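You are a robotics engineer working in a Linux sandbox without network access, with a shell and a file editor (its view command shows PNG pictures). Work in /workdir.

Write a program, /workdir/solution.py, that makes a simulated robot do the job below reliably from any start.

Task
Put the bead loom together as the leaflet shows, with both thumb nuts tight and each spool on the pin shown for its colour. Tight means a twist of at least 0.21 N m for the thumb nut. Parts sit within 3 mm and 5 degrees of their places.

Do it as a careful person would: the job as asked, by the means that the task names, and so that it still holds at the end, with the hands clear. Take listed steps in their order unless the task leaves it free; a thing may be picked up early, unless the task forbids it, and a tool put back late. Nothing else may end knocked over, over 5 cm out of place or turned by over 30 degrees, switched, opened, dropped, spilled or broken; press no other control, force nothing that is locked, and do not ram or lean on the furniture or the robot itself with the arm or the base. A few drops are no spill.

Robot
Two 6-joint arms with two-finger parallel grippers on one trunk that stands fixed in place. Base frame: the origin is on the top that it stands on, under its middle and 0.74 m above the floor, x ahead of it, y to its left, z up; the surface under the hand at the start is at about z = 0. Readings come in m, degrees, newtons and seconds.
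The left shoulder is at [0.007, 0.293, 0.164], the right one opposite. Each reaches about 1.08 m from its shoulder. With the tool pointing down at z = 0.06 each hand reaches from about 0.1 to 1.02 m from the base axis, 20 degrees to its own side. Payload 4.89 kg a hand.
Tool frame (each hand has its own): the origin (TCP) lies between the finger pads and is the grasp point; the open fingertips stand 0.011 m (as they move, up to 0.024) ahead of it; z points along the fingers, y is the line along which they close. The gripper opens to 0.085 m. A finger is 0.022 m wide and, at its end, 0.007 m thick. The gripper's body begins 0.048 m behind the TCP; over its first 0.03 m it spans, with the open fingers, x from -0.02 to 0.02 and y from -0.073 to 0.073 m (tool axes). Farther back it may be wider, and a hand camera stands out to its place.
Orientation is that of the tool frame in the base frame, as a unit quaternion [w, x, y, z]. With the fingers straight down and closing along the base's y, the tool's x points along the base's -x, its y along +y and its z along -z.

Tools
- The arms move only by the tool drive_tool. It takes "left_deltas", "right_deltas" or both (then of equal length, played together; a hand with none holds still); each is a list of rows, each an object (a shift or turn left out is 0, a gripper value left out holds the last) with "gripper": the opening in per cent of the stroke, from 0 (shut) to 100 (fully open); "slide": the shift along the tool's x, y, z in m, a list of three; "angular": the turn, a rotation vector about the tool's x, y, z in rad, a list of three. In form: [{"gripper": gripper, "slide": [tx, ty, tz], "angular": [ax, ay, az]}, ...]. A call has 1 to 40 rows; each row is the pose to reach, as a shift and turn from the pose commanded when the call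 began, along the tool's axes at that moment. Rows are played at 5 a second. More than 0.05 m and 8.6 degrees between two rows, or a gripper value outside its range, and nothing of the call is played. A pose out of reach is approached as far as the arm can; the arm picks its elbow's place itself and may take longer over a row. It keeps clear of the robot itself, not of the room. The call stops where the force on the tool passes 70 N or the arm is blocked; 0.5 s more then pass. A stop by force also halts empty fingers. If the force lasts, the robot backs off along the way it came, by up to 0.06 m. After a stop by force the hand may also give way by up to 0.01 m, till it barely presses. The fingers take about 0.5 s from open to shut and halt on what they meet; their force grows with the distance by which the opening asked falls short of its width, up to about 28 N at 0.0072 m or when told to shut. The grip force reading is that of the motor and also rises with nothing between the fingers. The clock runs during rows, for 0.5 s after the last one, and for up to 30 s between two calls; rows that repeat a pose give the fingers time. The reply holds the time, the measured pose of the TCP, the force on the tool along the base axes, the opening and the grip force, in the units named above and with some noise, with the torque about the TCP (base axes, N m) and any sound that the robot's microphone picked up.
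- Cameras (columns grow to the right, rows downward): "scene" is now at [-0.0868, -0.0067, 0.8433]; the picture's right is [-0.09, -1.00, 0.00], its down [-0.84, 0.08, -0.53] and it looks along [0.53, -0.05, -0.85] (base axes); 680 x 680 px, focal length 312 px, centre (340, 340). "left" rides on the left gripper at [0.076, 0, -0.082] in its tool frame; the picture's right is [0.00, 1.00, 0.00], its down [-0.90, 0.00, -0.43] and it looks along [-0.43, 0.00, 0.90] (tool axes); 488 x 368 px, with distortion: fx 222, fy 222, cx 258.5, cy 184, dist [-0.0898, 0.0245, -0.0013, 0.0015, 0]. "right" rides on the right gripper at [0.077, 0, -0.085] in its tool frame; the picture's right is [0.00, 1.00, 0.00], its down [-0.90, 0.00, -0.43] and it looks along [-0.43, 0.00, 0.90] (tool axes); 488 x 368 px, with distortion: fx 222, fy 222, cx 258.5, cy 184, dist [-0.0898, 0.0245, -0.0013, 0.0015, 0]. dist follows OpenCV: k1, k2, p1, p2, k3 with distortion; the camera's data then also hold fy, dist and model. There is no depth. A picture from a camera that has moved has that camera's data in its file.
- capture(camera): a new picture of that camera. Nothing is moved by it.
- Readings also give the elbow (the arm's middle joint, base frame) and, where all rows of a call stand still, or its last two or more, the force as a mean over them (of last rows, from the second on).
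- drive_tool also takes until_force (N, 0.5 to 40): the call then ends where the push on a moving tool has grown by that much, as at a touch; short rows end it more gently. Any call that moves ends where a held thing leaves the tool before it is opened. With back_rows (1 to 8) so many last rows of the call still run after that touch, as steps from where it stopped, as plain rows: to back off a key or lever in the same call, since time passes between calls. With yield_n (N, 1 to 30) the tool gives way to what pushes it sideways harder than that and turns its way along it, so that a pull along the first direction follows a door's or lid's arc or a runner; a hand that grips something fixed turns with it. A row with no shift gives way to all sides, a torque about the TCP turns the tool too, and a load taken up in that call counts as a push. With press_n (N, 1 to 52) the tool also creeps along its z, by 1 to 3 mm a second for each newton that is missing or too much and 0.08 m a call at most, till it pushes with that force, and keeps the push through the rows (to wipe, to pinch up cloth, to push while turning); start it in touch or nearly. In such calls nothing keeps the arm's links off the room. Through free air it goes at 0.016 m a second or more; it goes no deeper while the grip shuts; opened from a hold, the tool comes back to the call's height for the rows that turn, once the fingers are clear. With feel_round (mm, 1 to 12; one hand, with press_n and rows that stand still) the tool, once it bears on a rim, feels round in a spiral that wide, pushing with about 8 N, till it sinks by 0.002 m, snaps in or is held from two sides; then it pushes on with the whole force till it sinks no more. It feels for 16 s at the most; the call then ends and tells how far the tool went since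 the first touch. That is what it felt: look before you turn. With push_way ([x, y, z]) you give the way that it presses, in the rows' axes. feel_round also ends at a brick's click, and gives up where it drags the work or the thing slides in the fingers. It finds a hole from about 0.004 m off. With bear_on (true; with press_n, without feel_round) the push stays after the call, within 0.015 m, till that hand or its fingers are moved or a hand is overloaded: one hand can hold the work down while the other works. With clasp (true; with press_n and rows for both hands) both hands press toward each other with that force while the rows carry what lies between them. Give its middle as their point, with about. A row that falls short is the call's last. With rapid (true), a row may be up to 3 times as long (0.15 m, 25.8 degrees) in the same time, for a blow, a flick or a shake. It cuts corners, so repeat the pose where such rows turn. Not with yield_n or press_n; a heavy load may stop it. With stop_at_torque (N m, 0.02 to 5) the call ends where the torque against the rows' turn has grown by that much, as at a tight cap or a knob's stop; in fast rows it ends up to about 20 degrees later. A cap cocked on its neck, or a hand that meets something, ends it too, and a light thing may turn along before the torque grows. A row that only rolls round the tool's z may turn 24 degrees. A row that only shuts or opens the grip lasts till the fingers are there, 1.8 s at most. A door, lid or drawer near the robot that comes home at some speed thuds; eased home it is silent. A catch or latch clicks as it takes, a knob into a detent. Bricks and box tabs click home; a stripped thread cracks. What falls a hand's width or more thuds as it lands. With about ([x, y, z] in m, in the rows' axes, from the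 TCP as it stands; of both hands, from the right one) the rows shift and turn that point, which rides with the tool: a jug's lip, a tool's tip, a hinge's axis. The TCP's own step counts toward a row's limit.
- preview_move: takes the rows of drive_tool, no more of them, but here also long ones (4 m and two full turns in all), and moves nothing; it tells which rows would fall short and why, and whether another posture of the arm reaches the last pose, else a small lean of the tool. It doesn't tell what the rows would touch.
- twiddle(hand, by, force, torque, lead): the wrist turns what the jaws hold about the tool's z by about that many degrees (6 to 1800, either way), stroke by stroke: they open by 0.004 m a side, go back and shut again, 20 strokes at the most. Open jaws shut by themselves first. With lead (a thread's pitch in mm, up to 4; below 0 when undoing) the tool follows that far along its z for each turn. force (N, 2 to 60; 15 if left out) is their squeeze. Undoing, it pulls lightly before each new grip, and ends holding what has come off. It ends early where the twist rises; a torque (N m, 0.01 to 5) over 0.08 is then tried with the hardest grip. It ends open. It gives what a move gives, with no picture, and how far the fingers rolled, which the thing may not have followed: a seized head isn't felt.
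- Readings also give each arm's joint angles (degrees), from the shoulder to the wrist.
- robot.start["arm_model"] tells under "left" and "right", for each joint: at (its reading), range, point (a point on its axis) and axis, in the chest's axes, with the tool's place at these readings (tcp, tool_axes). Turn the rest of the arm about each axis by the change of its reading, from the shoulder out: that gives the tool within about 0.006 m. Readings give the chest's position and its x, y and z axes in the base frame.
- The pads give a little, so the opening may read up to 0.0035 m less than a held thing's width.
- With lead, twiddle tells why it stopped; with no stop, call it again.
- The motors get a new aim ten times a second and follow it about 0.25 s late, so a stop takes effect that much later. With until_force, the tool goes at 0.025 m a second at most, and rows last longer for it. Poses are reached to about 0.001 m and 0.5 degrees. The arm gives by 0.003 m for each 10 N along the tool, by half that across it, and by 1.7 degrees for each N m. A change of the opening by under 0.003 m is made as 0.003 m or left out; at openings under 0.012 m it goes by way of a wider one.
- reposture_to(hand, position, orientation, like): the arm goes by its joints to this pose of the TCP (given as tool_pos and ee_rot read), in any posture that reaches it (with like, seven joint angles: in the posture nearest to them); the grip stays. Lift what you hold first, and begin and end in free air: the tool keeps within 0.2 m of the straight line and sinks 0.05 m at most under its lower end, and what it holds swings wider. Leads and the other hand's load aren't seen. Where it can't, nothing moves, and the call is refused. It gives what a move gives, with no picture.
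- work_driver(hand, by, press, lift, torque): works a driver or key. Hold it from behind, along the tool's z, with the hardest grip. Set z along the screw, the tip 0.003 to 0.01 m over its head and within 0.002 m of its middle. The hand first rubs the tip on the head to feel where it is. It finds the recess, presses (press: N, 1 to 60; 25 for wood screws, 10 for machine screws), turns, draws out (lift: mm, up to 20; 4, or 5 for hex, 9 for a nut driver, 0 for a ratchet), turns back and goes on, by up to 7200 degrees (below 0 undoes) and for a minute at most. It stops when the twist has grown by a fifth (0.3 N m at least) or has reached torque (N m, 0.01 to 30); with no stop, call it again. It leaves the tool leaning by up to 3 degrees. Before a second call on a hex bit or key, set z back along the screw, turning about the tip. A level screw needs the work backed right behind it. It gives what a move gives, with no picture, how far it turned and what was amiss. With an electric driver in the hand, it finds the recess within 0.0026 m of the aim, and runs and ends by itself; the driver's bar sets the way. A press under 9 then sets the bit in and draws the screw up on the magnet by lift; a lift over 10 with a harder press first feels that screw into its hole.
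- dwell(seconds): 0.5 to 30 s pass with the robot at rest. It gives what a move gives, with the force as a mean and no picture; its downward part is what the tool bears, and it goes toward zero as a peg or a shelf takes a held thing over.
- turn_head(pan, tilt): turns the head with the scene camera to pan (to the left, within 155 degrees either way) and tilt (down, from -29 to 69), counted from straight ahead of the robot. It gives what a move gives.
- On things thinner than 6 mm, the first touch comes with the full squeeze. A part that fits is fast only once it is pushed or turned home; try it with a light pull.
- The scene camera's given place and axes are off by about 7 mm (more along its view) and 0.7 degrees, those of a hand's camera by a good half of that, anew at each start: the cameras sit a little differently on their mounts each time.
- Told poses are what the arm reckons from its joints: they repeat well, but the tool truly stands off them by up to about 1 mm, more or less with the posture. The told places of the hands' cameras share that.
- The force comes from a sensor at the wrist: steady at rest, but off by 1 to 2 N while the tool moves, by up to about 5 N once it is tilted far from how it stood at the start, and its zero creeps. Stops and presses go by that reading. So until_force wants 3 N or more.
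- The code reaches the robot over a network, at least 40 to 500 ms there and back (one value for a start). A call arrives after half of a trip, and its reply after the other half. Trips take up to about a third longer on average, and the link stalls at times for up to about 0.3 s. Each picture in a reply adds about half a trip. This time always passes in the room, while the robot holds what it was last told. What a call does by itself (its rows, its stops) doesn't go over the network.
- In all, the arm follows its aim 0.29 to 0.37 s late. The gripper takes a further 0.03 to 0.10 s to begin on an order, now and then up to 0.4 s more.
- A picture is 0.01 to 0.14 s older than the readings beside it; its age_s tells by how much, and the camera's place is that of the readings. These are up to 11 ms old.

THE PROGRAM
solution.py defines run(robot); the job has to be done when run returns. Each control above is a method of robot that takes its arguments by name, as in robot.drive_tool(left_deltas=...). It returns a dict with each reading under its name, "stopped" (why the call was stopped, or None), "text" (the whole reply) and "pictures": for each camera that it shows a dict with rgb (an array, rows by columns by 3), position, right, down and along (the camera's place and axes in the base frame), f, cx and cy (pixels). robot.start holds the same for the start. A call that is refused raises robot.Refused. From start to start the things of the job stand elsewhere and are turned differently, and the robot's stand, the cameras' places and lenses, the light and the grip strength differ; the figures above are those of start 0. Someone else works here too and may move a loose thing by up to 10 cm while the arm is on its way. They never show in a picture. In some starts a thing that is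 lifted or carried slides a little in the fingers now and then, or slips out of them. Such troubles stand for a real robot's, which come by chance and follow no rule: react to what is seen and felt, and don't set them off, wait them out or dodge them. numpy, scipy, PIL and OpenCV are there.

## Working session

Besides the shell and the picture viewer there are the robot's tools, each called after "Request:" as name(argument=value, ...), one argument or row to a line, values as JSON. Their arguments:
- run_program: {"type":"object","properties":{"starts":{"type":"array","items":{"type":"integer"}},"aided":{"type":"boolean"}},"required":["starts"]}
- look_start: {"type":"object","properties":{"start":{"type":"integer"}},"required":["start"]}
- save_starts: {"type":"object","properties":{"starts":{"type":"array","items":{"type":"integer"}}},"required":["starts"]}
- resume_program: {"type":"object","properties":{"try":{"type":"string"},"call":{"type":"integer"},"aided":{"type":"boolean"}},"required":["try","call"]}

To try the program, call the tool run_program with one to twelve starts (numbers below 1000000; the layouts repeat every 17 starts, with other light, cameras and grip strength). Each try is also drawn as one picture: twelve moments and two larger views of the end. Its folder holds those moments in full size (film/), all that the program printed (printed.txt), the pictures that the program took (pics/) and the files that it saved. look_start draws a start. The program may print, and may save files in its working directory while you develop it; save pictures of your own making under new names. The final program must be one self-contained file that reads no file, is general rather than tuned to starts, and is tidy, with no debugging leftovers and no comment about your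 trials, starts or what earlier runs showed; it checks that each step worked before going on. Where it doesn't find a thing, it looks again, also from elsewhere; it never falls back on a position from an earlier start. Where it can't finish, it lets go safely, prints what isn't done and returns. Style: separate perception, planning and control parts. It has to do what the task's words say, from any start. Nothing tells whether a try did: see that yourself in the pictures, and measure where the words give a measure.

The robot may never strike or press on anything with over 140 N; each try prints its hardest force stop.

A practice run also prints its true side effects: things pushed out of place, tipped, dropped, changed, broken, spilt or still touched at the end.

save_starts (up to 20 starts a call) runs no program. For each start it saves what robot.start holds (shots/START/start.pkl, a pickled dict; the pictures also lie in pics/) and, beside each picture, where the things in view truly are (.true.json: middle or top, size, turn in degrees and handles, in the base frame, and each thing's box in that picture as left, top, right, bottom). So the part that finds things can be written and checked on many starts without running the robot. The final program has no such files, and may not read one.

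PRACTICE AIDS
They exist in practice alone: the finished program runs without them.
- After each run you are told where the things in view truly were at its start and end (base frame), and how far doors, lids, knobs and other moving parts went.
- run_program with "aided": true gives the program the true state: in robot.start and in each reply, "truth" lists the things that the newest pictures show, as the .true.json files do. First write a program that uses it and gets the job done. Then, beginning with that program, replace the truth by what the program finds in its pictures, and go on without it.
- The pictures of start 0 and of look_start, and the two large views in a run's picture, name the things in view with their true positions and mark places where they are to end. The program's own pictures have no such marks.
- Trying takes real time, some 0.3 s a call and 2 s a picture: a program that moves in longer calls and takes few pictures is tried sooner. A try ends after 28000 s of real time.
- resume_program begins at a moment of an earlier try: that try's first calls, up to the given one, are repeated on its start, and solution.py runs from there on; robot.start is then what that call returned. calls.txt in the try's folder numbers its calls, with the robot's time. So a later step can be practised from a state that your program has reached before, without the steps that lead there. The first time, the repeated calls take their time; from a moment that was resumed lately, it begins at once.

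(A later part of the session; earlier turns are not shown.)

```bash
cd /workdir; cat dev/all8.sh; cat dev/build.sh; cat dev/t8.py | head -60; cat dev/opt.py; ls runs | tail -40 | tr '\n' ' '
```

```text
(python3 /tmp/t8.py 0 1 2 3 4 5 6 7 > /tmp/o1.txt 2>&1 &  python3 /tmp/t8.py 8 9 10 11 12 14 15 16 > /tmp/o2.txt 2>&1; wait); cat /tmp/o1.txt /tmp/o2.txt | awk '/total/{t=t" "$3; next} /none|Error|File/{print; next} {split($3,a,"/"); if (a[1]>2.0 || a[2]>4 || a[3]>3 || a[3]<-3) print} END{print t}'
#!/bin/bash
# build.sh [extra file appended]
cd /workdir; cat src/*.py $@ > solution.py; python3 -c "import ast;ast.parse(open('/workdir/solution.py').read())" && wc -l solution.py
exec(open('/workdir/dev/lib.py').read()); exec(open('/workdir/dev/data.py').read())
def shoulder(side,T):
    ch=Chain(np.array([.06,.42 if side=='left' else -.42,.164]))
    return Body('shoulder',flat_pose(*ch.shoulder[:2],0,ch.posture(T)[0]+90-90*ch.inward))
for s in map(int,sys.argv[1:]):
    _,_,G=load_gt(s); V,M=load_survey(SURVEYS[s])
    for v in V: v.blockers+= [shoulder(v.side,v.blockers[0].pose), shoulder('right',hand_pose((.36,-.38,.28),0)) if v.side=='left' else shoulder('left',hand_pose((.36,.38,.28),-90))]
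    t=time.time()
    S=[Survey(v,[]) for v in V]; boards=find_boards(S); bed=find_bed(S,boards); leaf=find_leaflet(S)
    def err(b):
        g=min((g for g in G if g.kind==b.kind),key=lambda g:np.linalg.norm(g.middle-b.middle)); ax=1 if b.kind=='roller' else 2
        e=angle_between(g.pose[:3,ax],b.pose[:3,ax]); y=wrap(heading(g.pose[:3,0])-heading(b.pose[:3,0]))
        if b.kind in('roller','red','blue'): e=min(e,180-e)
        if b.kind in('comb','board'): y=wrap(2*y)/2
        return '%s %.1f/%.0f%s'%(b.kind,np.linalg.norm(g.middle-b.middle)*1000,e,'/%.0f'%y if b.kind in('bed','board','frame','comb','leaflet') else '')
    
    K=boards+[bed,leaf]
    fit(V,[loosened(b,LYING) for b in boards+[bed]],K,list(M.values()),reaches=(12,10,6,4)); turn_bed_right(V,bed,K[:2])
    fit(V,[loosened(leaf,spread((10,20,.1),(.05,.05,3)))],K,reaches=(14,10,6,4))
    fit(V,[loosened(b,LYING) for b in K],K,list(M.values()),reaches=(4,2.5,1.5,1.5))
    print(s,'none? order',read_spool_order(V,leaf)) if read_spool_order(V,leaf)!=('red','blue') else None
    S=[Survey(v,K) for v in V]
    for k in ('frame','frame','red','blue','dish','roller','roller','comb','comb','nut','nut'):
        t1=time.time(); b=find_part(k,S,K)
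        if b is None: print(s,'   none',k); continue
        print(s,err(b),'%.2f/%d'%support([(o.search(1.5),o)[1] for o in (Outline(v,b,K) for v in V)]),'%.1fs'%(time.time()-t1)); K.append(b)
        for x in S: x.add([b])
    print(s,'total %.0fs'%(time.time()-t))
_DROP, _FAST = ['comb', 'comb', 'roller', 'nut', 'frame', 'red', 'dish'], True
008_start7 009_start0 009_start1 009_start10 009_start11 009_start14 009_start16 009_start2 009_start3 009_start5 009_start6 009_start8 009_start9 010_start0 010_start1 010_start5 010_start8 011_start0 011_start1 011_start5 012_start0 012_start1 012_start5 013_start17 013_start19 013_start20 013_start21 013_start23 013_start24 013_start25 013_start26 013_start27 013_start29 013_start32 013_start33 014_start21 014_start24 014_start32 015_start36 015_start37 
```

```bash
cd /workdir; cat src/g_job.py
```

```text
# ======================================================================================================
# Control: looking, taking, setting down and screwing
# ======================================================================================================

# Where an arm looks at first: the target, counted outward on its own side, the distance and the hand's yaw.
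STATIONS = (((0.28, 0.05), 0.35, 0), ((0.29, 0.33), 0.30, 75), ((0.31, 0.31), 0.26, 10), ((0.26, 0.10), 0.30, -85),
            ((0.26, 0.31), 0.29, -145))
UNSEEN = [Body("leaflet", shift(0.36, y, 0)) for y in (-0.1, 0.1)] + [
    Body("clutter", np.eye(4), Shape(50).box((0, 600), (-600, 600), (0, 80), "table"))]
ROUNDS, TRIES = 60, 8
SQUEEZE, NUT_HEIGHT, NUT_WIDTH, TIGHT_TORQUE = 0.011, 0.016, 0.0276, 0.33


class Worker:
    """The two arms at work in the scene, one at a time while the other is parked."""

    def __init__(self, robot):
        self.link = Link(robot)
        self.arms = [Arm(self.link, side) for side in SIDES]
        self.active, self.scene, self.shunned = self.arms[1], None, []

    def other(self, arm):
        return self.arms[arm is self.arms[0]]

    def nearest_arms(self, place):
        return sorted(self.arms, key=lambda arm: -arm.outward * place[1])

    def space(self, arm, parked=True):
        other = self.other(arm)
        pose = other.park if parked else other.pose
        things, low, high = UNSEEN, (-0.15, -0.58, -1), (0.56, 0.58, 0.66)
        if self.scene:
            things, (left, right) = self.scene.visible + self.scene.rails, (board.pose[1, 3] for board in self.scene.boards)
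            low, high = (-0.15, min(right - 0.3, -0.58), -1), (0.58, max(left + 0.28, 0.58), 0.66)
        things = things + [hand_at(pose, STROKE)] + ([other.held] if other.load else [])
        return Space(arm.chain, things, other.chain.links(pose) or [], np.array([low, high]))

    def travel(self, arm, goal, opening=None, beyond=()):
        """Brings the hand to the goal, provided that the robot can get there and on through the poses beyond."""
        other = self.other(arm)
        if goal is not arm.park and not other.load and mismatch(other.pose, other.park) > 0.01:
            self.travel(other, other.park)
        space = self.space(arm, parked=False)
        legs = space.route(arm.aim, goal, (arm.opening, arm.opening if opening is None else opening), arm.load)
        if legs is None or not arm.reaches([*legs[0], *legs[1], *legs[2], *beyond]):
            raise Mishap(f"the {arm.side} arm finds no way")
        arm.follow(legs, opening)

    def look(self, arm):
        return arm.look([a.shoulder for a in self.arms] + [self.other(arm).hand])

    def look_from(self, arm, poses):
        views = []
        for pose in poses:
            with contextlib.suppress(Mishap):
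                self.travel(arm, pose, STROKE)
                views.append(self.look(arm))
        return views

    def survey(self, sidestep=0.0):
        """Pictures of the leaflet and of the whole work area."""
        views = []
        for arm in self.arms:
            poses = [looking_at(np.array([x + sidestep / 2, (y + sidestep) * arm.outward, 0]), span, yaw * arm.outward, -8)
                     for (x, y), span, yaw in STATIONS]
            if arm.side == "left":
                poses.insert(0, looking_at(np.array([0.5, sidestep, 0.08]), 0.33, 0, 20))
            views += self.look_from(arm, poses)
        return views

    def look_round(self, arm, place):
        """Pictures of a place from three sides."""
        target, space = np.array([place[0], place[1], 0.02]), self.space(arm)
        poses = [pose for pose in (space.viewpoint(target, 0.26, yaw) for yaw in (-110, 0, 110)) if pose is not None]
        spins_wanted = [arm.chain.posture(pose)[5] for pose in poses]
        order = np.argsort(spins_wanted)
        return self.look_from(arm, [poses[i] for i in (order if arm.chain.posture(arm.aim)[5] < 0 else order[::-1])])

    def look_across(self, arm, part, tool):
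        """A close picture of a part from the side that the tool's own camera misses, if there is room for one."""
        space, yaw, spin = self.space(arm), heading(tool[:3, 1]), arm.chain.posture(tool)[5]
        poses = [pose for pose in (space.viewpoint(part.middle, 0.22, yaw + half, (10, -5)) for half in (0, 180)) if pose is not None]
        return self.look_from(arm, sorted(poses, key=lambda pose: abs(arm.chain.posture(pose)[5] - spin / 2))[:1])

    def take(self, arm, part, transfer):
        """Goes to a part, makes sure of its place, grips and lifts it."""
        grasp, hold = transfer.grasp, transfer.take
        self.active, part.pose = arm, hold.body.pose
        self.shunned.append(hold.tool)
        views = self.look_across(arm, part, hold.tool)
        share, count = glance(part, views, self.scene.visible, 4)
        if share < 0.3 and count > 60:
            raise Mishap(f"the {part.kind} is not where it was", part.middle)
        self.travel(arm, withdrawn(hold.tool, STANDOFF), hold.opening, beyond=[hold.tool, raised(hold.tool, LIFT)])
        if not self.scene.confirm(part, views + [self.look(arm)]):
            raise Mishap(f"the {part.kind} is not where it was", part.middle)
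        hold = self.space(arm).without(part).hold(part, grasp, LIFT)
        if hold is None:
            raise Mishap(f"there is no room to grip the {part.kind} that way")
        arm.slide(arm.allowing_for_sag(withdrawn(hold.tool, STANDOFF - 0.008)), hold.opening)
        if arm.feel_to(hold.tool, 5, 4 * MM) > 3 * MM:
            arm.slide(withdrawn(hold.tool, STANDOFF))
            raise Mishap(f"the fingers met something on the way to the {part.kind}", part.middle)
        arm.grip(grasp.width - SQUEEZE)
        self.scene.parts.remove(part)
        in_hand = inverse(nudged(grasp.tool, difference(hold.tool, arm.pose) * (1, 0, 1, 0, 1, 0)))
        arm.load, arm.grip_width = part.moved(in_hand), grasp.width
        if not arm.holding:
            self.let_go(arm, hold.opening)
            raise Mishap(f"the grip missed the {part.kind}", part.middle)
        arm.slide(raised(arm.aim, LIFT), step=0.01)
        self.shunned.pop()

    def hand_over(self, giver, given, transfer):
        """Brings the load to a hold in mid air, where the other hand takes it."""
        taker, grasp = self.other(giver), transfer.grasp
        self.travel(giver, given.tool)
        tool = giver.pose @ inverse(given.tool) @ transfer.take.tool
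        self.travel(taker, withdrawn(tool, PARTING), transfer.take.opening, beyond=[tool])
        taker.slide(taker.allowing_for_sag(withdrawn(tool, 0.03)), step=0.015)
        if giver.holding and taker.feel_to(tool, 4, 3 * MM) < 3 * MM:
            taker.grip(grasp.width - SQUEEZE)
            taker.load, taker.grip_width = giver.load.moved(inverse(grasp.tool)), grasp.width
        self.active, free, opening = (taker, giver, given.opening) if taker.holding else (giver, taker, transfer.take.opening)
        free.load = None
        free.grip(opening)
        free.slide(withdrawn(free.aim, PARTING), step=0.015)
        self.travel(free, free.park)
        if self.active is giver:
            raise Mishap("the other hand did not get hold of the part", giver.held.middle)

    def let_go(self, arm, opening):
        """Opens the fingers and draws them back; the part is taken to stay where it is."""
        part, arm.load = arm.held, None
        self.scene.parts.append(part)
        arm.grip(opening)
        arm.slide(withdrawn(arm.aim, STANDOFF), step=0.015)
        return part

    def sight(self, arm, seat):
        """Finds, in one picture, where the seat is and how the part lies in the fingers; a comb shows only its edge there."""
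        view, held = self.look(arm), arm.held
        if not arm.holding:
            raise Mishap(f"the {held.kind} slipped out", held.middle)
        if held.kind != "comb" and not locate_held(held, view, arm.pose, self.scene.visible):
            raise Mishap(f"the {held.kind} lies oddly in the fingers", held.middle)
        arm.load.pose = inverse(arm.pose) @ held.pose
        if seat.host and not self.scene.track([view], seat, [held]):
            raise Mishap("the bed is not where it was", self.scene.bed.middle)

    def lower(self, arm, goal, depth):
        """Comes down on a pose, feeling for the way in over the last depth. Returns by how much it stays too high."""
        arm.slide(arm.allowing_for_sag(raised(goal, depth + 0.012)), step=0.006)
        arm.feel_to(raised(goal, -0.007), 4, 1.2 * MM)
        if arm.pose[2, 3] - goal[2, 3] > 0.0015 and depth:
            arm.press_down(6, 14)
        return arm.pose[2, 3] - goal[2, 3]

    def put(self, arm, hold, seat):
        """Sets the load down in its seat, turned as planned, and lets go."""
        variant = inverse(seat.pose) @ hold.body.pose

        def goal():
            return seat.pose @ variant @ inverse(arm.load.pose)

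        self.travel(arm, raised(goal(), seat.depth + HOVER))
        for _ in range(3):
            self.sight(arm, seat)
            if self.space(arm).room(hand_at(goal(), arm.opening), TIGHT) <= 0:
                raise Mishap(f"the {seat.kind} has slid too far in the fingers")
            if self.lower(arm, goal(), seat.depth) > seat.slack and seat.host:
                arm.press_down(5, 2, feel_round=4)
                self.sight(arm, seat)
            if not arm.holding:
                raise Mishap(f"the {seat.kind} slipped out", arm.held.middle)
            if seat.offset(arm.held)[2] < seat.slack:
                return self.let_go(arm, hold.opening)
            arm.slide(raised(arm.aim, goal()[2, 3] + seat.depth + HOVER - arm.pose[2, 3]), step=0.006)
        raise Mishap(f"the {seat.name} does not go in", seat.pose[:3, 3])

    def lay_aside(self, arm):
        """Sets the load down on the bare table."""
        held, space = arm.held, self.space(arm)
        grasp = Grasp(inverse(arm.load.pose), arm.grip_width, 0)
        for seat in itertools.chain(*stopovers(held, self.scene.visible)):
            hold = space.best_hold(held.moved(seat.pose), grasp, HOVER, 25)
            if hold:
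                return self.put(arm, hold, seat)
        raise Mishap(f"there is no place to lay the {held.kind} down")

    def spin_down(self, arm, seated):
        """Runs a nut down towards that pose with the shut fingertips on its top, a whole turn of the wrist at a time."""
        space = self.space(arm).without(*(part for part in self.scene.parts if part.kind == "nut"))
        point = seated[:3, 3] + (NUT_HEIGHT + tip_reach(0)) * Z
        swing = arm.chain.posture(hand_pose(point))[0]
        sweep = [hand_pose(point, swing + spin) for spin in np.linspace(165, -165, 16)]
        free = [space.room(hand, TIGHT) >= TIGHT and space.elbow_room(hand.pose, [hand], SELF_GAP) >= SELF_GAP
                for hand in (hand_at(pose, 0) for pose in sweep)]
        runs = [[pose for pose, _ in run] for ok, run in itertools.groupby(zip(sweep, free), lambda entry: entry[1]) if ok]
        sweep = max(runs, key=len, default=[])
        if len(sweep) < 4:
            return
        self.travel(arm, raised(sweep[0], 0.06), 0)
        arm.slide(raised(sweep[0], THREAD * MM + 0.004))
        heights = []
        for _ in range(180 // len(sweep)):
            arm.feel_to(raised(sweep[0], -0.002), 3, 1.0 * MM)
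            level = arm.aim[2, 3] - point[2]
            arm.play([raised(pose, level) for pose in sweep[:1] + sweep], press_n=5)
            heights.append(arm.pose[2, 3] - point[2])
            arm.slide(raised(arm.aim, 0.004))
            if len(heights) > 2 and heights[-3] - heights[-1] < 0.035 * MM * len(sweep):
                break
            arm.move([raised(pose, heights[-1] + 0.003) for pose in sweep[::-1]])
        arm.slide(raised(arm.aim, 0.055))

    def tighten(self, arm, seated):
        """Turns a nut in short strokes, with the fingers in line with the bed, till it stands the torque twice running."""
        point = seated[:3, 3] + (0.006 + tip_reach(NUT_WIDTH)) * Z
        middle = min((hand_pose(point, heading(self.scene.bed.pose[:3, 1]) + half) for half in (0, 180)),
                     key=lambda pose: abs(arm.chain.posture(pose)[5]))
        self.travel(arm, withdrawn(middle, 0.06), NUT_WIDTH + 0.009)
        arm.slide(withdrawn(middle, 0.02))
        if arm.feel_to(middle, 5, 3 * MM) > 3 * MM:
            arm.slide(withdrawn(middle, 0.06))
            raise Mishap("the fingers met something on the way to a nut", point)
        stops = 0
        for _ in range(90):
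            arm.slide(middle @ turn(Z, -16))
            arm.grip(0)
            if abs(arm.opening - NUT_WIDTH) > 0.003:
                break
            stopped = arm.play([arm.aim @ turn(Z, max(angle, 0)) for angle in range(-4, 33)], press_n=12, stop_at_torque=TIGHT_TORQUE)
            arm.grip(NUT_WIDTH + 0.009)
            stops = stops + 1 if stopped and "torque" in stopped else 0
            if stops == 2:
                break
        arm.slide(middle, NUT_WIDTH + 0.009)
        arm.slide(withdrawn(middle, 0.06))
        if stops < 2:
            raise Mishap("a nut does not come tight", point)


# ======================================================================================================
# The job
# ======================================================================================================

class Job(Worker):
    """Works through the leaflet's steps, and looks afresh after whatever goes wrong."""

    def get_bearings(self):
        for arm in self.arms:
            place = arm.aim[:3, 3]
            arm.slide(shift(*(np.clip(place, (-1, -0.45, 0.29), (0.39, 0.45, 1)) - place)) @ arm.aim, STROKE, 0.045)
        views = []
        for sidestep in (0.0, 0.04, -0.04):
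            views += self.survey(sidestep)
            scene = Scene(views, [arm.mount for arm in self.arms]) if len(views) > 3 else None
            if scene and scene.sure:
                scene.search(views)
                scene.note_rails()
                self.scene = scene
                return
        raise Mishap("the bed or the leaflet cannot be made out")

    def part_for(self, seat):
        """Of the loose parts of the seat's kind, the one on its side; looks all over if there is none."""
        for sidestep in (0.0, 0.05, -0.05):
            if seat.part is None and not self.scene.loose(seat.kind):
                self.scene.revise(self.survey(sidestep))
        side = np.sign(seat.pose[1, 3] - self.scene.bed.pose[1, 3])
        return max(self.scene.loose(seat.kind), key=lambda part: side * part.middle[1], default=None)

    def move_part(self, part, seats):
        """Brings a part into one of the seats with one hand. Returns the part and the seat, or None if no grasp suits both."""
        for arm in self.nearest_arms(part.middle):
            transfer = plan_transfer(self.space(arm), part, seats, self.shunned)
            if transfer:
                self.take(arm, part, transfer)
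                return self.put(arm, transfer.put, transfer.seat), transfer.seat
        return None

    def turn_over(self, part, seats):
        """Brings a part into one of the seats by way of both hands. Returns the same."""
        for arm in self.nearest_arms(part.middle):
            transfers = plan_handover([self.space(arm), self.space(self.other(arm))], part, seats, self.shunned)
            if transfers:
                first, second = transfers
                self.take(arm, part, first)
                self.hand_over(arm, first.put, second)
                return self.put(self.active, second.put, second.seat), second.seat
        return None

    def fetch(self, part, seat):
        """Brings a part into its seat; or, where no grasp suits both places, to a place from which one will."""
        moved = self.move_part(part, [seat])
        if moved:
            return self.check(self.active, *moved)
        for seats in stopovers(part, self.scene.visible):
            if self.move_part(part, seats) or self.turn_over(part, seats):
                return None
        raise Mishap(f"the {part.kind} cannot be gripped where it lies", part.middle)

    def check(self, arm, part, seat):
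        """Makes sure from two sides that a part which was just let go sits in its seat."""
        views = [self.look(arm)] + self.look_across(arm, part, arm.pose)
        self.scene.track(views, seat)
        if not self.scene.sits(part, seat, views):
            raise Mishap(f"the {part.kind} did not stay as it was set down", part.middle)
        seat.part = part
        self.scene.reseat()

    def screw_on(self, seat):
        arm, nut = self.active, seat.part.moved(raised(seat.pose, -seat.thread))
        self.spin_down(arm, nut.pose)
        others = [body for body in self.scene.visible if body is not seat.part]
        fit([self.look(arm)], [loosened(nut, spread((2, 2, 1), 0.1))], others, reaches=(6, 4, 2, 1.5))
        self.tighten(arm, shift(*nut.pose[:2, 3], seat.pose[2, 3] - seat.thread))
        seat.tight = True
        self.scene.reseat()

    def fill(self, seat):
        seat.tries += 1
        part = self.part_for(seat)
        if seat.part is None and part is None:
            seat.tries = TRIES
        elif seat.part is None:
            self.fetch(part, seat)
        if seat.part and seat.thread:
            self.screw_on(seat)

    def empty_hand(self, arm):
        """Gets rid of the load after a mishap: on the table if it is still held."""
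        for _ in range(2):
            if arm.holding:
                with contextlib.suppress(Mishap):
                    self.lay_aside(arm)
        if arm.holding:
            arm.feel_to(raised(arm.pose, -arm.held.bottom - 0.005), 4, 3 * MM)
            self.let_go(arm, arm.opening + 0.01)
        arm.load = None

    def recover(self, mishap):
        with contextlib.suppress(Mishap):
            self.empty_hand(self.active)
        if mishap.place is not None:
            self.scene.revise(self.look_round(self.active, mishap.place))

    def inspect(self):
        self.scene.revise(self.look_round(self.active, self.scene.bed.middle))

    def next_seat(self):
        """Of the first step that is still open, the seat that is handiest for the arm in use; None if none is left."""
        def handiness(seat):
            parts = self.scene.loose(seat.kind) if KIT.count(seat.kind) == 1 else []
            return self.active.outward * (parts[0].middle[1] if parts else seat.pose[1, 3])

        for step in self.scene.steps:
            seats = [seat for seat in step if not seat.done and seat.tries < TRIES and seat.host.part]
            if seats:
                return max(seats, key=handiness)
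        return None

    def assemble(self):
        inspected = False
        for _ in range(ROUNDS):
            seat = self.next_seat()
            if seat is None and inspected:
                return
            inspected = seat is None
            try:
                if seat:
                    self.fill(seat)
                else:
                    self.inspect()
            except Mishap as mishap:
                self.recover(mishap)

    def stand_clear(self):
        for arm in self.arms:
            with contextlib.suppress(Mishap):
                self.empty_hand(arm)
                if mismatch(arm.pose, arm.park) > 0.01:
                    self.travel(arm, arm.park, STROKE)


def run(robot):
    job = Job(robot)
    try:
        job.get_bearings()
        job.assemble()
    except Mishap as mishap:
        print(f"Giving up: {mishap}")
    job.stand_clear()
    undone = [seat.name for seat in job.scene.seats if not seat.done] if job.scene else ["the whole loom"]
    print("Not done: " + ", ".join(undone) if undone else "The loom is put together.")
```

```bash
cd /workdir; diff dev/t8.py /tmp/t8.py >/dev/null && echo same; (bash dev/all8.sh > /tmp/all8.out 2>&1 &); cat src/d_search.py
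```

```text
same


# ======================================================================================================
# Perception: searching the pictures for things
# ======================================================================================================

CELL = 4 * MM
CHART = np.stack(np.meshgrid(np.arange(0.0, 0.68, CELL), np.arange(-0.64, 0.64, CELL), indexing="ij"), -1)
KIT = ("frame", "frame", "red", "blue", "dish", "roller", "roller", "comb", "comb", "nut", "nut")
# The telltale material of each kind of part, the size of its patch, and how many such patches are worth a closer look.
MARKS = {"frame": ("walnut", 0.085, 3), "nut": ("black", 0.028, 4), "roller": ("black", 0.022, 8), "comb": ("brass", 0.05, 4),
         "red": ("red", 0.03, 3), "blue": ("blue", 0.03, 4), "dish": ("china", 0.045, 4)}
SPOOL_DRAWINGS = ((-0.05, 0.134), (-0.095, 0.052))
LYING = spread((8, 8, 0.1), (0.05, 0.05, 4))
SETTLING = spread((5, 5, 3), (12, 12, 10))
NUDGED = spread((2, 2, 0.2), (0.05, 0.05, 1))
PLAY = spread((0.7, 0.7, 0.3), (0.2, 0.2, 1))
GRIPPED = spread((1, 0.4, 1.2), (0.4, 1.5, 0.4))

Fit = namedtuple("Fit", "share count doubt body")


def in_work_area(points):
    x, y = points[..., 0], np.abs(points[..., 1])
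    return (x > 0.05) & (x < 0.6) & (y < 0.58) & (np.hypot(x - 0.06, y - 0.42) > 0.09) & (np.hypot(x, y) > 0.11)


def relief(bodies):
    """The height of what lies uppermost in each cell of the chart, with rims and thin things left out."""
    sky = np.array([0.3, 0.0, 30.0])
    rays = unit(np.dstack([CHART, np.zeros(CHART.shape[:2])]).reshape(-1, 3) - sky)
    heights = sky[2] + cast(sky, rays, [body for body in bodies if body.kind != "leaflet"])[0] * rays[:, 2]
    return cv2.erode(np.maximum(heights, 0).reshape(CHART.shape[:2]), np.ones((3, 3)))


def cell_of(points):
    index = np.clip(np.round((points[..., :2] - CHART[0, 0]) / CELL), 0, np.subtract(CHART.shape[:2], 1)).astype(int)
    return index[..., 0], index[..., 1]


class Survey:
    """A view at half size, beside what it should show if only the known bodies were there."""

    def __init__(self, view, known):
        height, width = view.image.shape[:2]
        self.view, self.size = view, (height // 2, width // 2)
        self.rays = view.rays(np.stack(np.meshgrid(np.arange(0.5, width, 2), np.arange(0.5, height, 2)), -1))
        self.tints = tint(cv2.resize(view.image, self.size[::-1], interpolation=cv2.INTER_AREA))
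        self.range, self.material = np.full(self.size, 99.0, np.float32), np.zeros(self.size, np.uint8)
        self.add(list(known) + view.blockers)
        self.inside = in_work_area(view.pose[:3, 3] + self.range[..., None] * self.rays.reshape(*self.size, 3))

    def add(self, bodies):
        reach, material, _ = (a.reshape(self.size) for a in cast(self.view.pose[:3, 3], self.rays, bodies))
        self.material, self.range = np.where(reach < self.range, material, self.material), np.minimum(reach, self.range)

    def shows(self, *names):
        """Where one of these materials is expected, give or take a pixel."""
        return cv2.dilate(np.isin(self.material, [MATERIALS.index(n) for n in names]).astype(np.uint8), np.ones((3, 3))) > 0

    def likelihoods(self):
        """The log-likelihood of each material, with the colour cast and the shadows taken out."""
        off = self.tints - TINTS[self.material]
        ground = self.inside & (self.material <= MATERIALS.index("pine"))
        colour_cast = np.median(off[ground], 0) if ground.any() else np.zeros(3, np.float32)
        off -= colour_cast
        plain = (ground & (np.linalg.norm(off[..., 1:], axis=2) < 0.25)).astype(np.float32)
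        around = cv2.GaussianBlur(off[..., 0] * plain, (0, 0), 12) / (cv2.GaussianBlur(plain, (0, 0), 12) + 1e-4)
        light = np.clip(128 + 100 * np.where(plain > 0, off[..., 0], around), 0, 255).astype(np.uint8)
        even = self.tints - colour_cast
        even[..., 0] -= (cv2.medianBlur(light, 35) - 128.0) / 100

        def likelihood(mean, scatter):
            return -5.5 * np.log1p(np.sum(((even - np.float32(mean)) / np.float32(scatter)) ** 2, -1) / 8) - np.log(np.prod(scatter))

        return np.stack([np.max([likelihood(*look) for look in {LOOKS[name], GLOSSY_LOOKS[name]}], 0) for name in MATERIALS], -1)

    def evidence(self):
        """For each pixel and material, from -1 to 1, whether that material explains it better than the known bodies do."""
        expected = np.stack([self.shows(name) for name in MATERIALS], -1)
        gain = np.tanh((self.likelihoods - np.where(expected, self.likelihoods, -99).max(-1, keepdims=True)) / 4)
        return gain * ~self.shows("robot", "paper")[..., None]

    def cells(self, points):
        """The pixels that show the points, as an index, and whether each point is in plain sight."""
        pixels = self.view.project(points)
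        column, row = np.moveaxis(np.clip((pixels + 0.5) / 2, 0, np.array(self.size[::-1]) - 1).astype(int), -1, 0)
        unhidden = np.linalg.norm(points - self.view.pose[:3, 3], axis=-1) < self.range[row, column] + 8 * MM
        return (row, column), self.view.contains(pixels, 1) & unhidden


def chart(surveys, images, height):
    """The mean of the images as seen from above, on a level at that height; not-a-number pixels are left out."""
    total, count = np.zeros(CHART.shape[:2], np.float32), np.full(CHART.shape[:2], 0.5, np.float32)
    for survey, image in zip(surveys, images):
        index, seen = survey.cells(np.dstack([CHART, np.full(CHART.shape[:2], height)]))
        seen &= np.isfinite(image[index])
        total, count = total + np.where(seen, image[index], 0), count + seen
    return (total / count).astype(np.float32)


def best_rectangle(values, size, yaws, allowed):
    """The flat pose at which a rectangle's rim best parts high values inside it from low ones outside."""
    half = int(np.hypot(*size) / 2 / CELL) + 6
    offsets = np.stack(np.meshgrid(*[np.arange(-half, half + 1) * CELL] * 2, indexing="ij"), -1)
    best = -np.inf, None
    for yaw in yaws:
        beyond = np.max(np.abs(offsets @ turn(Z, yaw)[:2, :2]) - np.divide(size, 2), -1)
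        inner, outer = (beyond < 0) & (beyond > -0.02), (beyond > 0) & (beyond < 0.012)
        scores = cv2.filter2D(values, -1, inner / inner.sum() - outer / outer.sum(), borderType=cv2.BORDER_CONSTANT)
        index = np.unravel_index(np.argmax(np.where(allowed, scores, -np.inf)), scores.shape)
        best = max(best, (scores[index], flat_pose(*CHART[index], 0, yaw)), key=lambda entry: entry[0])
    return best[1]


def colourfulness(survey):
    """From -1 for the grey table to 1 for wood."""
    warmth = survey.tints[..., 1] + survey.tints[..., 2]
    grey = np.percentile(warmth[survey.inside & (survey.material == 0)], 20)
    return np.clip((warmth - grey - 0.2) / 0.12, -1, 1)


def find_boards(surveys):
    wood = chart(surveys, map(colourfulness, surveys), BOARD_TOP * MM)
    return [Body("board", best_rectangle(wood, (0.24, 0.22), range(45, 135, 3), side * CHART[..., 1] > 0.15))
            for side in (1, -1)]


def find_bed(surveys, boards):
    """The bed's outline; which way round it lies is still open."""
    wood = chart(surveys, map(colourfulness, surveys), BED_TOP * MM)
    wood[relief(boards) > MM] = -0.5
    return Body("bed", best_rectangle(wood, (0.344, 0.12), range(0, 180, 3), in_work_area(CHART)))


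def on_leaflet(across, up):
    """Points of the leaflet's printed face: across from its middle towards the viewer's right, and up from its foot."""
    across, up = np.broadcast_arrays(across, up)
    return np.stack([0.5 * up, -across, 6.5 * MM + 0.865 * up], -1)


def find_leaflet(surveys):
    """The leaflet, by its white margin along the foot and up both sides."""
    along, up = np.linspace(-0.2, 0.2, 16), np.linspace(0.01, 0.12, 16)
    inside = np.array([on_leaflet(along, 0.004), on_leaflet(-0.205, up), on_leaflet(0.205, up)])
    outside = np.array([on_leaflet(along, -0.007), on_leaflet(-0.217, up), on_leaflet(0.217, up)])
    shifts = np.stack(np.meshgrid(np.arange(0.3, 0.62, CELL), np.arange(-0.2, 0.2, 1.5 * CELL), [0.0]), -1).reshape(-1, 1, 1, 3)
    best = -np.inf, None
    for yaw in range(-6, 7, 2):
        total, count = 0.0, 4.0
        for survey in surveys:
            if survey.view.contains(survey.view.project(np.array([0.45, 0.0, 0.0]))):
                (inner, inner_seen), (outer, outer_seen) = (survey.cells(carry(turn(Z, yaw), p) + shifts) for p in (inside, outside))
                step = np.tanh((survey.tints[..., 0][inner] - survey.tints[..., 0][outer]) / 0.06)
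                step = np.where(colourfulness(survey)[inner] < 0.9, step, np.minimum(step, 0))
                total, count = total + np.sum(step * inner_seen * outer_seen, 2), count + np.sum(inner_seen & outer_seen, 2)
        scores = (total / count) @ (2, 1, 1)
        best = max(best, (scores.max(), flat_pose(*shifts[scores.argmax(), 0, 0], yaw)), key=lambda entry: entry[0])
    return Body("leaflet", best[1])


def read_spool_order(views, leaflet):
    """The spools' colours from left to right, with the dish in front, as the leaflet draws them; None if unclear."""
    vote = 0.0
    for view, (across, up) in itertools.product(views, SPOOL_DRAWINGS):
        grid = np.meshgrid(across + np.arange(-0.03, 0.03, MM), up + np.arange(-0.012, 0.012, MM))
        points = carry(leaflet.pose, on_leaflet(*grid))
        eye, pixels = view.pose[:3, 3], view.project(points)
        if view.contains(pixels).all() and np.all(cast(eye, unit(points[::4, ::4].reshape(-1, 3) - eye), view.blockers)[2] < 0):
            redness = cv2.blur(tint(sample(view.image, pixels))[..., 2], (5, 5))
            if np.ptp(redness) > 0.6:
                vote += np.sign(grid[0].flat[redness.argmin()] - grid[0].flat[redness.argmax()])
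    return None if abs(vote) < 2 else ("red", "blue") if vote > 0 else ("blue", "red")


def turn_bed_right(views, bed, others):
    """Of the two ways round, keeps the one whose ring the pictures show."""
    def shown(pose):
        outlines = [Outline(view, Body("ring", pose), [bed.moved(pose), *others]) for view in views]
        for outline in outlines:
            outline.search(2.5)
        return support(outlines)[0]
    bed.pose = max((bed.pose, bed.pose @ turn(Z, 180)), key=shown)


def facing_points(body, eye):
    """Points spread evenly over the side of a body that faces the eye, their materials, and the area each stands for."""
    size = body.shape.bounds[1] - body.shape.bounds[0]
    spacing = np.sqrt(size @ np.roll(size, 1) / 200)
    ahead = unit(body.middle - eye)
    across = unit(np.cross(ahead, (0.6, 0.8, 0.0)))
    steps = np.arange(-body.radius, body.radius, spacing)
    targets = body.middle + steps[:, None, None] * across + steps[:, None] * np.cross(ahead, across)
    rays = unit(targets.reshape(-1, 3) - eye)
    reach, material, owner = cast(eye, rays, [body])
    return (eye + reach[:, None] * rays)[owner == 0], material[owner == 0], spacing ** 2


def weigh(body, shifts, surveys, evidence):
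    """For each shift of a body, the evidence summed over its visible area in all views; and the sum of its magnitude."""
    total, area = np.zeros(len(shifts)), np.zeros(len(shifts))
    for survey, gains in zip(surveys, evidence):
        if survey.view.contains(survey.view.project(body.middle), -25):
            points, material, share = facing_points(body, survey.view.pose[:3, 3])
            index, seen = survey.cells(points + shifts[:, None])
            votes = share * gains[(*index, material)] * seen
            total, area = total + votes.sum(1), area + np.abs(votes).sum(1)
    return total, area


def likely_places(kind, surveys, evidence, ground):
    """Places at which a blob of the kind's telltale material stands out, the clearest first."""
    name, size, count = MARKS[kind]
    material = MATERIALS.index(name)
    marks = [np.maximum(gains[..., material], 0) * np.exp((survey.likelihoods[..., material] - survey.likelihoods.max(-1)) / 3)
             for survey, gains in zip(surveys, evidence)]
    values = np.maximum(*(chart(surveys, marks, ground + height) for height in (0.006, 0.022)))
    values = cv2.GaussianBlur(values, (0, 0), size / 4 / CELL) - cv2.GaussianBlur(values, (0, 0), size / 1.5 / CELL)
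    values *= in_work_area(CHART)
    places, least = [], max(0.01, 0.2 * values.max())
    while len(places) < count and values.max() > least:
        places.append(CHART[np.unravel_index(np.argmax(values), values.shape)])
        values[np.linalg.norm(CHART - places[-1], axis=2) < size] = 0
    return places


def resting(kind, orientation, place, ground):
    """A body that lies turned like this on a level, with its middle over the place."""
    body = Body(kind, orientation)
    return body.moved(shift(*(place[:2] - body.middle[:2]), ground - body.bottom) @ orientation)


def guess_near(kind, place, way, surveys, evidence, ground):
    """The body near the place that lies this way and best explains the evidence, with its score."""
    steps = np.arange(-6, 7) * (Body(kind, np.eye(4)).radius / 9 if kind != "roller" else 2 * MM)
    grid = np.stack(np.meshgrid(steps, steps), -1).reshape(-1, 2)
    options = []
    for yaw in np.arange(0, way.yaw_span or 1, 8 if kind in ("roller", "comb") else 20):
        orientation = turn(Z, yaw) @ way.turn
        centre = place + (0.052 * orientation[:2, 1] if kind == "roller" else 0)
        body = resting(kind, orientation, centre, 0.0)
        skin = carry(body.pose, body.shape.skin[::5])
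        shifts = np.c_[grid, np.max(ground[cell_of(skin[:, :2] + grid[:, None])] - skin[:, 2], 1).clip(0)]
        totals, _ = weigh(body, shifts, surveys, evidence)
        options.append((totals.max() * (1 - way.doubt), body.moved(shift(*shifts[totals.argmax()]) @ body.pose), way))
    return max(options, key=lambda option: option[0])


def about_middle(body, rotation):
    return body.moved(shift(*body.middle) @ rotation @ shift(*-body.middle) @ body.pose)


def levelled(body, known):
    """The body in the nearest of its ways to lie, on what is under it; None if that is not close."""
    poses = body.pose @ np.array(SYMMETRIES[body.kind])
    up = max((pose[:3, :3] @ way.turn[2, :3] for pose in poses for way in RESTS[body.kind]), key=lambda way_up: way_up[2])
    level = about_middle(body, rest(up, 0, 0).turn)
    drop = cast(body.middle, -Z[None], known)[0][0] - (level.middle[2] - level.bottom)
    return level.moved(raised(level.pose, -drop)) if abs(drop) < 0.005 else None


def settle(body, views, known, reaches=(6, 4, 2.5, 1.5)):
    """Fits a loose body as lying level; or as leaning or turned over, if that is clearly better. Returns the support."""
    known = [other for other in known if other is not body]

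    def fitted(trial, widths, doubt):
        fit(views, [loosened(trial, widths)], known, reaches=reaches)
        return Fit(*support(fit(views, [loosened(trial, widths)], known, reaches=reaches[-3:])), doubt, trial)

    margin = 0.05 + 0.2 / max(1, sum(view.contains(view.project(body.middle)) for view in views))
    level = levelled(body, known)
    options = [fitted(level, LYING, 0.0)] if level else []
    if level is None or np.linalg.norm(difference(body.pose, level.pose) / spread(0.5, 0.5)) > 1:
        options.append(fitted(body.moved(body.pose), LYING, margin / 2))
    leaning = fitted(body.moved(max(options, key=lambda option: option.share).body.pose), SETTLING, options[-1].doubt + margin)
    best = max(options + [leaning] * bool(leaning.body.bottom > -3 * MM), key=lambda option: option.share - option.doubt)
    if body.kind in ("dish", "nut"):
        over = fitted(about_middle(best.body, turn(best.body.pose[:3, 0], 180)), PLAY, 0.0)
        if (over.share - 0.35) * over.count > 1.15 * (best.share - 0.35) * best.count + 5:
            best = over
    body.pose = best.body.pose
    return best.share, best.count


def find_part(kind, surveys, known):
    """The part of that kind which best explains what the known bodies leave unexplained; None if there is none."""
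    evidence, views = [survey.evidence() for survey in surveys], [survey.view for survey in surveys]
    ground = relief(known)
    places = likely_places(kind, surveys, evidence, ground)
    best_merit, best = 0.0, None
    for ways in (RESTS[kind][:1], RESTS[kind][1:]):
        guesses = [guess_near(kind, place, way, surveys, evidence, ground) for place in places for way in ways]
        tried = []
        for score, body, way in sorted(guesses, key=lambda guess: -guess[0]):
            if score <= 0 or len(tried) == 5 or any(way is w and np.linalg.norm(body.middle - m) < 0.01 for m, w in tried):
                continue
            tried.append((body.middle, way))
            share, count = settle(body, views, known)
            (total,), (weight,) = weigh(body, np.zeros((1, 3)), surveys, evidence)
            merit = (share - way.doubt) * count / (count + 20)
            if total > 0.2 * weight and merit > max(best_merit, 0.42):
                best_merit, best = merit, body
            if best_merit > 0.78:
                break
        if best_merit > 0.66:
            break
    return best


def locate_held(body, view, tool, known):
    """Finds out whether a part has slid down the pads that hold it, or turned between them. Returns whether it fits.

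    One picture tells less about a small part than the grip does, so its pose is only changed for a clear reason.
    """
    pads, downward = tool @ shift(0, 0, 0.012), unit(tool[2, 1] * tool[:3, 1] - Z)

    def refined(trial, doubt):
        share, count = support(fit([view], [loosened(trial, GRIPPED, pads)], known, reaches=(4, 2.5, 1.5, 1.5)))
        return share - doubt, count, trial

    share, count, best = max((refined(body.moved(shift(*(slip * downward)) @ body.pose), 0.07 * (slip > 0))
                              for slip in (0, 0.003, 0.006, 0.009)), key=lambda option: option[0])
    slip = (best.middle - body.middle) @ downward
    pose = best.pose if count > 200 else shift(*(slip * downward * (slip > 0.002))) @ body.pose
    if share < 0.5:
        turned = body.moved(body.pose)
        fit([view], [loosened(turned, spread((6, 0.4, 6), (0.4, 12, 0.4)), pads)], known, reaches=(20, 14, 9, 6, 4))
        other_share, other_count, _ = refined(turned, 0.0)
        if other_share * other_count / (other_count + 15) > 0.62:
            share, pose = other_share, turned.pose
    body.pose = pose
    return share > 0.22 or count < 60


def glance(body, views, known, reach=3):
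    """The support for a body where it is believed to be, give or take a little."""
    trial = body.moved(body.pose)
    others = [b for b in known if b is not body]
    return support(fit(views, [loosened(trial, spread((2, 2, 1), 1))], others, reaches=(2 * reach, reach, 1.5)))


class Scene:
    """What is known to be where."""

    def __init__(self, views, mounts):
        surveys = [Survey(view, []) for view in views]
        self.boards, self.leaflet, self.parts, self.rails = find_boards(surveys), find_leaflet(surveys), [], []
        self.bed = find_bed(surveys, self.boards)
        fit(views, [loosened(b, LYING) for b in (*self.boards, self.bed)], self.visible, mounts, reaches=(12, 10, 6, 4))
        turn_bed_right(views, self.bed, self.boards)
        fit(views, [loosened(self.leaflet, spread((10, 20, 0.1), (0.05, 0.05, 3)))], self.visible, reaches=(10, 6, 4))
        outlines = fit(views, [loosened(b, LYING) for b in self.visible], (), mounts, reaches=(4, 2.5, 1.5, 1.5))
        spool_order = read_spool_order(views, self.leaflet)
        self.sure = spool_order is not None and support([o for o in outlines if o.body is self.bed])[0] > 0.45
        self.steps = leaflet_steps(self.bed, spool_order or ())
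        self.seats = [seat for step in self.steps for seat in step]

    @property
    def visible(self):
        return [self.bed, *self.boards, self.leaflet, *self.parts]

    @property
    def missing(self):
        kinds = list(KIT)
        for part in self.parts:
            kinds.remove(part.kind)
        return kinds

    def loose(self, kind):
        return [part for part in self.parts if part.kind == kind and all(seat.part is not part for seat in self.seats)]

    def search(self, views):
        """Looks for all parts whose place is unknown."""
        surveys = [Survey(view, self.visible) for view in views] if self.missing else []
        for kind in self.missing:
            part = find_part(kind, surveys, self.visible)
            if part:
                self.parts.append(part)
                for survey in surveys:
                    survey.add([part])

    def note_rails(self):
        """A comb that stands on a board stands between two low rails, which stay when it is gone."""
        self.rails = [Body("rails", part.pose) for part in self.parts
                      if part.kind == "comb" and part.pose[2, 2] > 0.95 and part.bottom > 5 * MM]

    def reseat(self):
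        """Lets the seated parts go along with the bed."""
        for seat in self.seats:
            if seat.part:
                seat.part.pose = seat.pose

    def refit_loom(self, views, others=(), reaches=(6, 4, 2.5, 1.5, 1.5)):
        """Refits the bed with its frames as one. Returns whether they are still about where they were."""
        self.reseat()
        members = [self.bed] + [frame.part for frame in self.steps[0] if frame.part]
        loom, known = joined(members), [body for body in (*self.visible, *others) if body not in members]
        share, count = support(fit(views, [loosened(loom, NUDGED)], known, reaches=reaches))
        if share < 0.4 and count > 30:
            return False
        self.bed.pose = loom.pose
        self.reseat()
        return True

    def track(self, views, seat, others=()):
        """Refits the loom, and then the frame that bears the seat. Returns whether they are there."""
        there = self.refit_loom(views, others)
        if there and seat.host.kind == "frame":
            fit(views, [loosened(seat.host.part, PLAY)], [*self.visible, *others], reaches=(2.5, 1.5, 1.5))
        return there

    def confirm(self, part, views):
        """Refits a loose part, and lets the last view have the last word. Returns whether the part is there."""
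        trial, others = part.moved(part.pose), [body for body in self.visible if body is not part]
        share, count = settle(trial, views, others, reaches=(10, 6, 3, 1.5))
        if count < 30:
            return True
        last = trial.moved(trial.pose)
        last_share, last_count = support(fit(views[-1:], [loosened(last, PLAY)], others, reaches=(2, 1.5)))
        edge_on = part.kind == "comb" and part.pose[2, 2] > 0.8
        there = share > 0.45 and (last_share > 0.28 or last_count < 30 or edge_on)
        if there:
            part.pose = (last if last_share > 0.28 else trial).pose
        return there

    def sits(self, part, seat, views, least=0.45):
        """Whether the views show the part in the seat, with at least that support; None if they hardly show the place."""
        trial = part.moved(seat.pose)
        share, count = settle(trial, views, [body for body in self.visible if body is not part], reaches=(5, 3, 2, 1.5))
        return bool(share > least and seat.holds(trial)) if count > 40 else None

    def refind_bed(self, views):
        """Follows the bed if it has been pushed a little, and searches for it if it has gone farther."""
        if self.refit_loom(views) or self.refit_loom(views, reaches=(20, 14, 9, 6, 4, 2.5, 1.5)):
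            return
        bed = find_bed([Survey(view, [self.leaflet]) for view in views], self.boards)
        fit(views, [loosened(bed, LYING)], self.boards, reaches=(12, 10, 6, 4))
        if bed.pose[:3, 0] @ self.bed.pose[:3, 0] < 0:
            bed.pose = bed.pose @ turn(Z, 180)
        before, self.bed.pose = self.bed.pose, bed.pose
        if not self.refit_loom(views):
            self.bed.pose = before
            self.reseat()

    def fill_seats(self, views):
        """Finds out which of the parts that count as loose are in fact seated."""
        for seat in self.seats:
            if seat.part is None and seat.host.part:
                near = [part for part in self.loose(seat.kind) if np.linalg.norm(seat.offset(part)) < 0.02]
                seat.part = next((part for part in near if self.sits(part, seat, views)), None)
        self.reseat()

    def revise(self, views):
        """Checks the seats, forgets the loose parts that the views show to be gone, and searches for what is missing."""
        if not views:
            return
        self.refind_bed(views)
        for seat in self.seats:
            fastened = seat.tight or any(other.part for other in self.seats if other.host is seat)
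            if seat.part and not fastened and self.sits(seat.part, seat, views, 0.3) is False:
                seat.part = None
        self.fill_seats(views)
        fit(views, [loosened(board, NUDGED) for board in self.boards], self.visible)
        glances = [(part, *glance(part, views, self.visible)) for kind in RESTS for part in self.loose(kind)]
        doubted = [(part, share) for part, share, count in glances if count > 60 and share < 0.58]
        for part, _ in doubted:
            self.parts.remove(part)
        self.search(views)
        for part, share in doubted:
            if share > 0.42 and part.kind in self.missing:
                self.parts.append(part)
        self.fill_seats(views)
```

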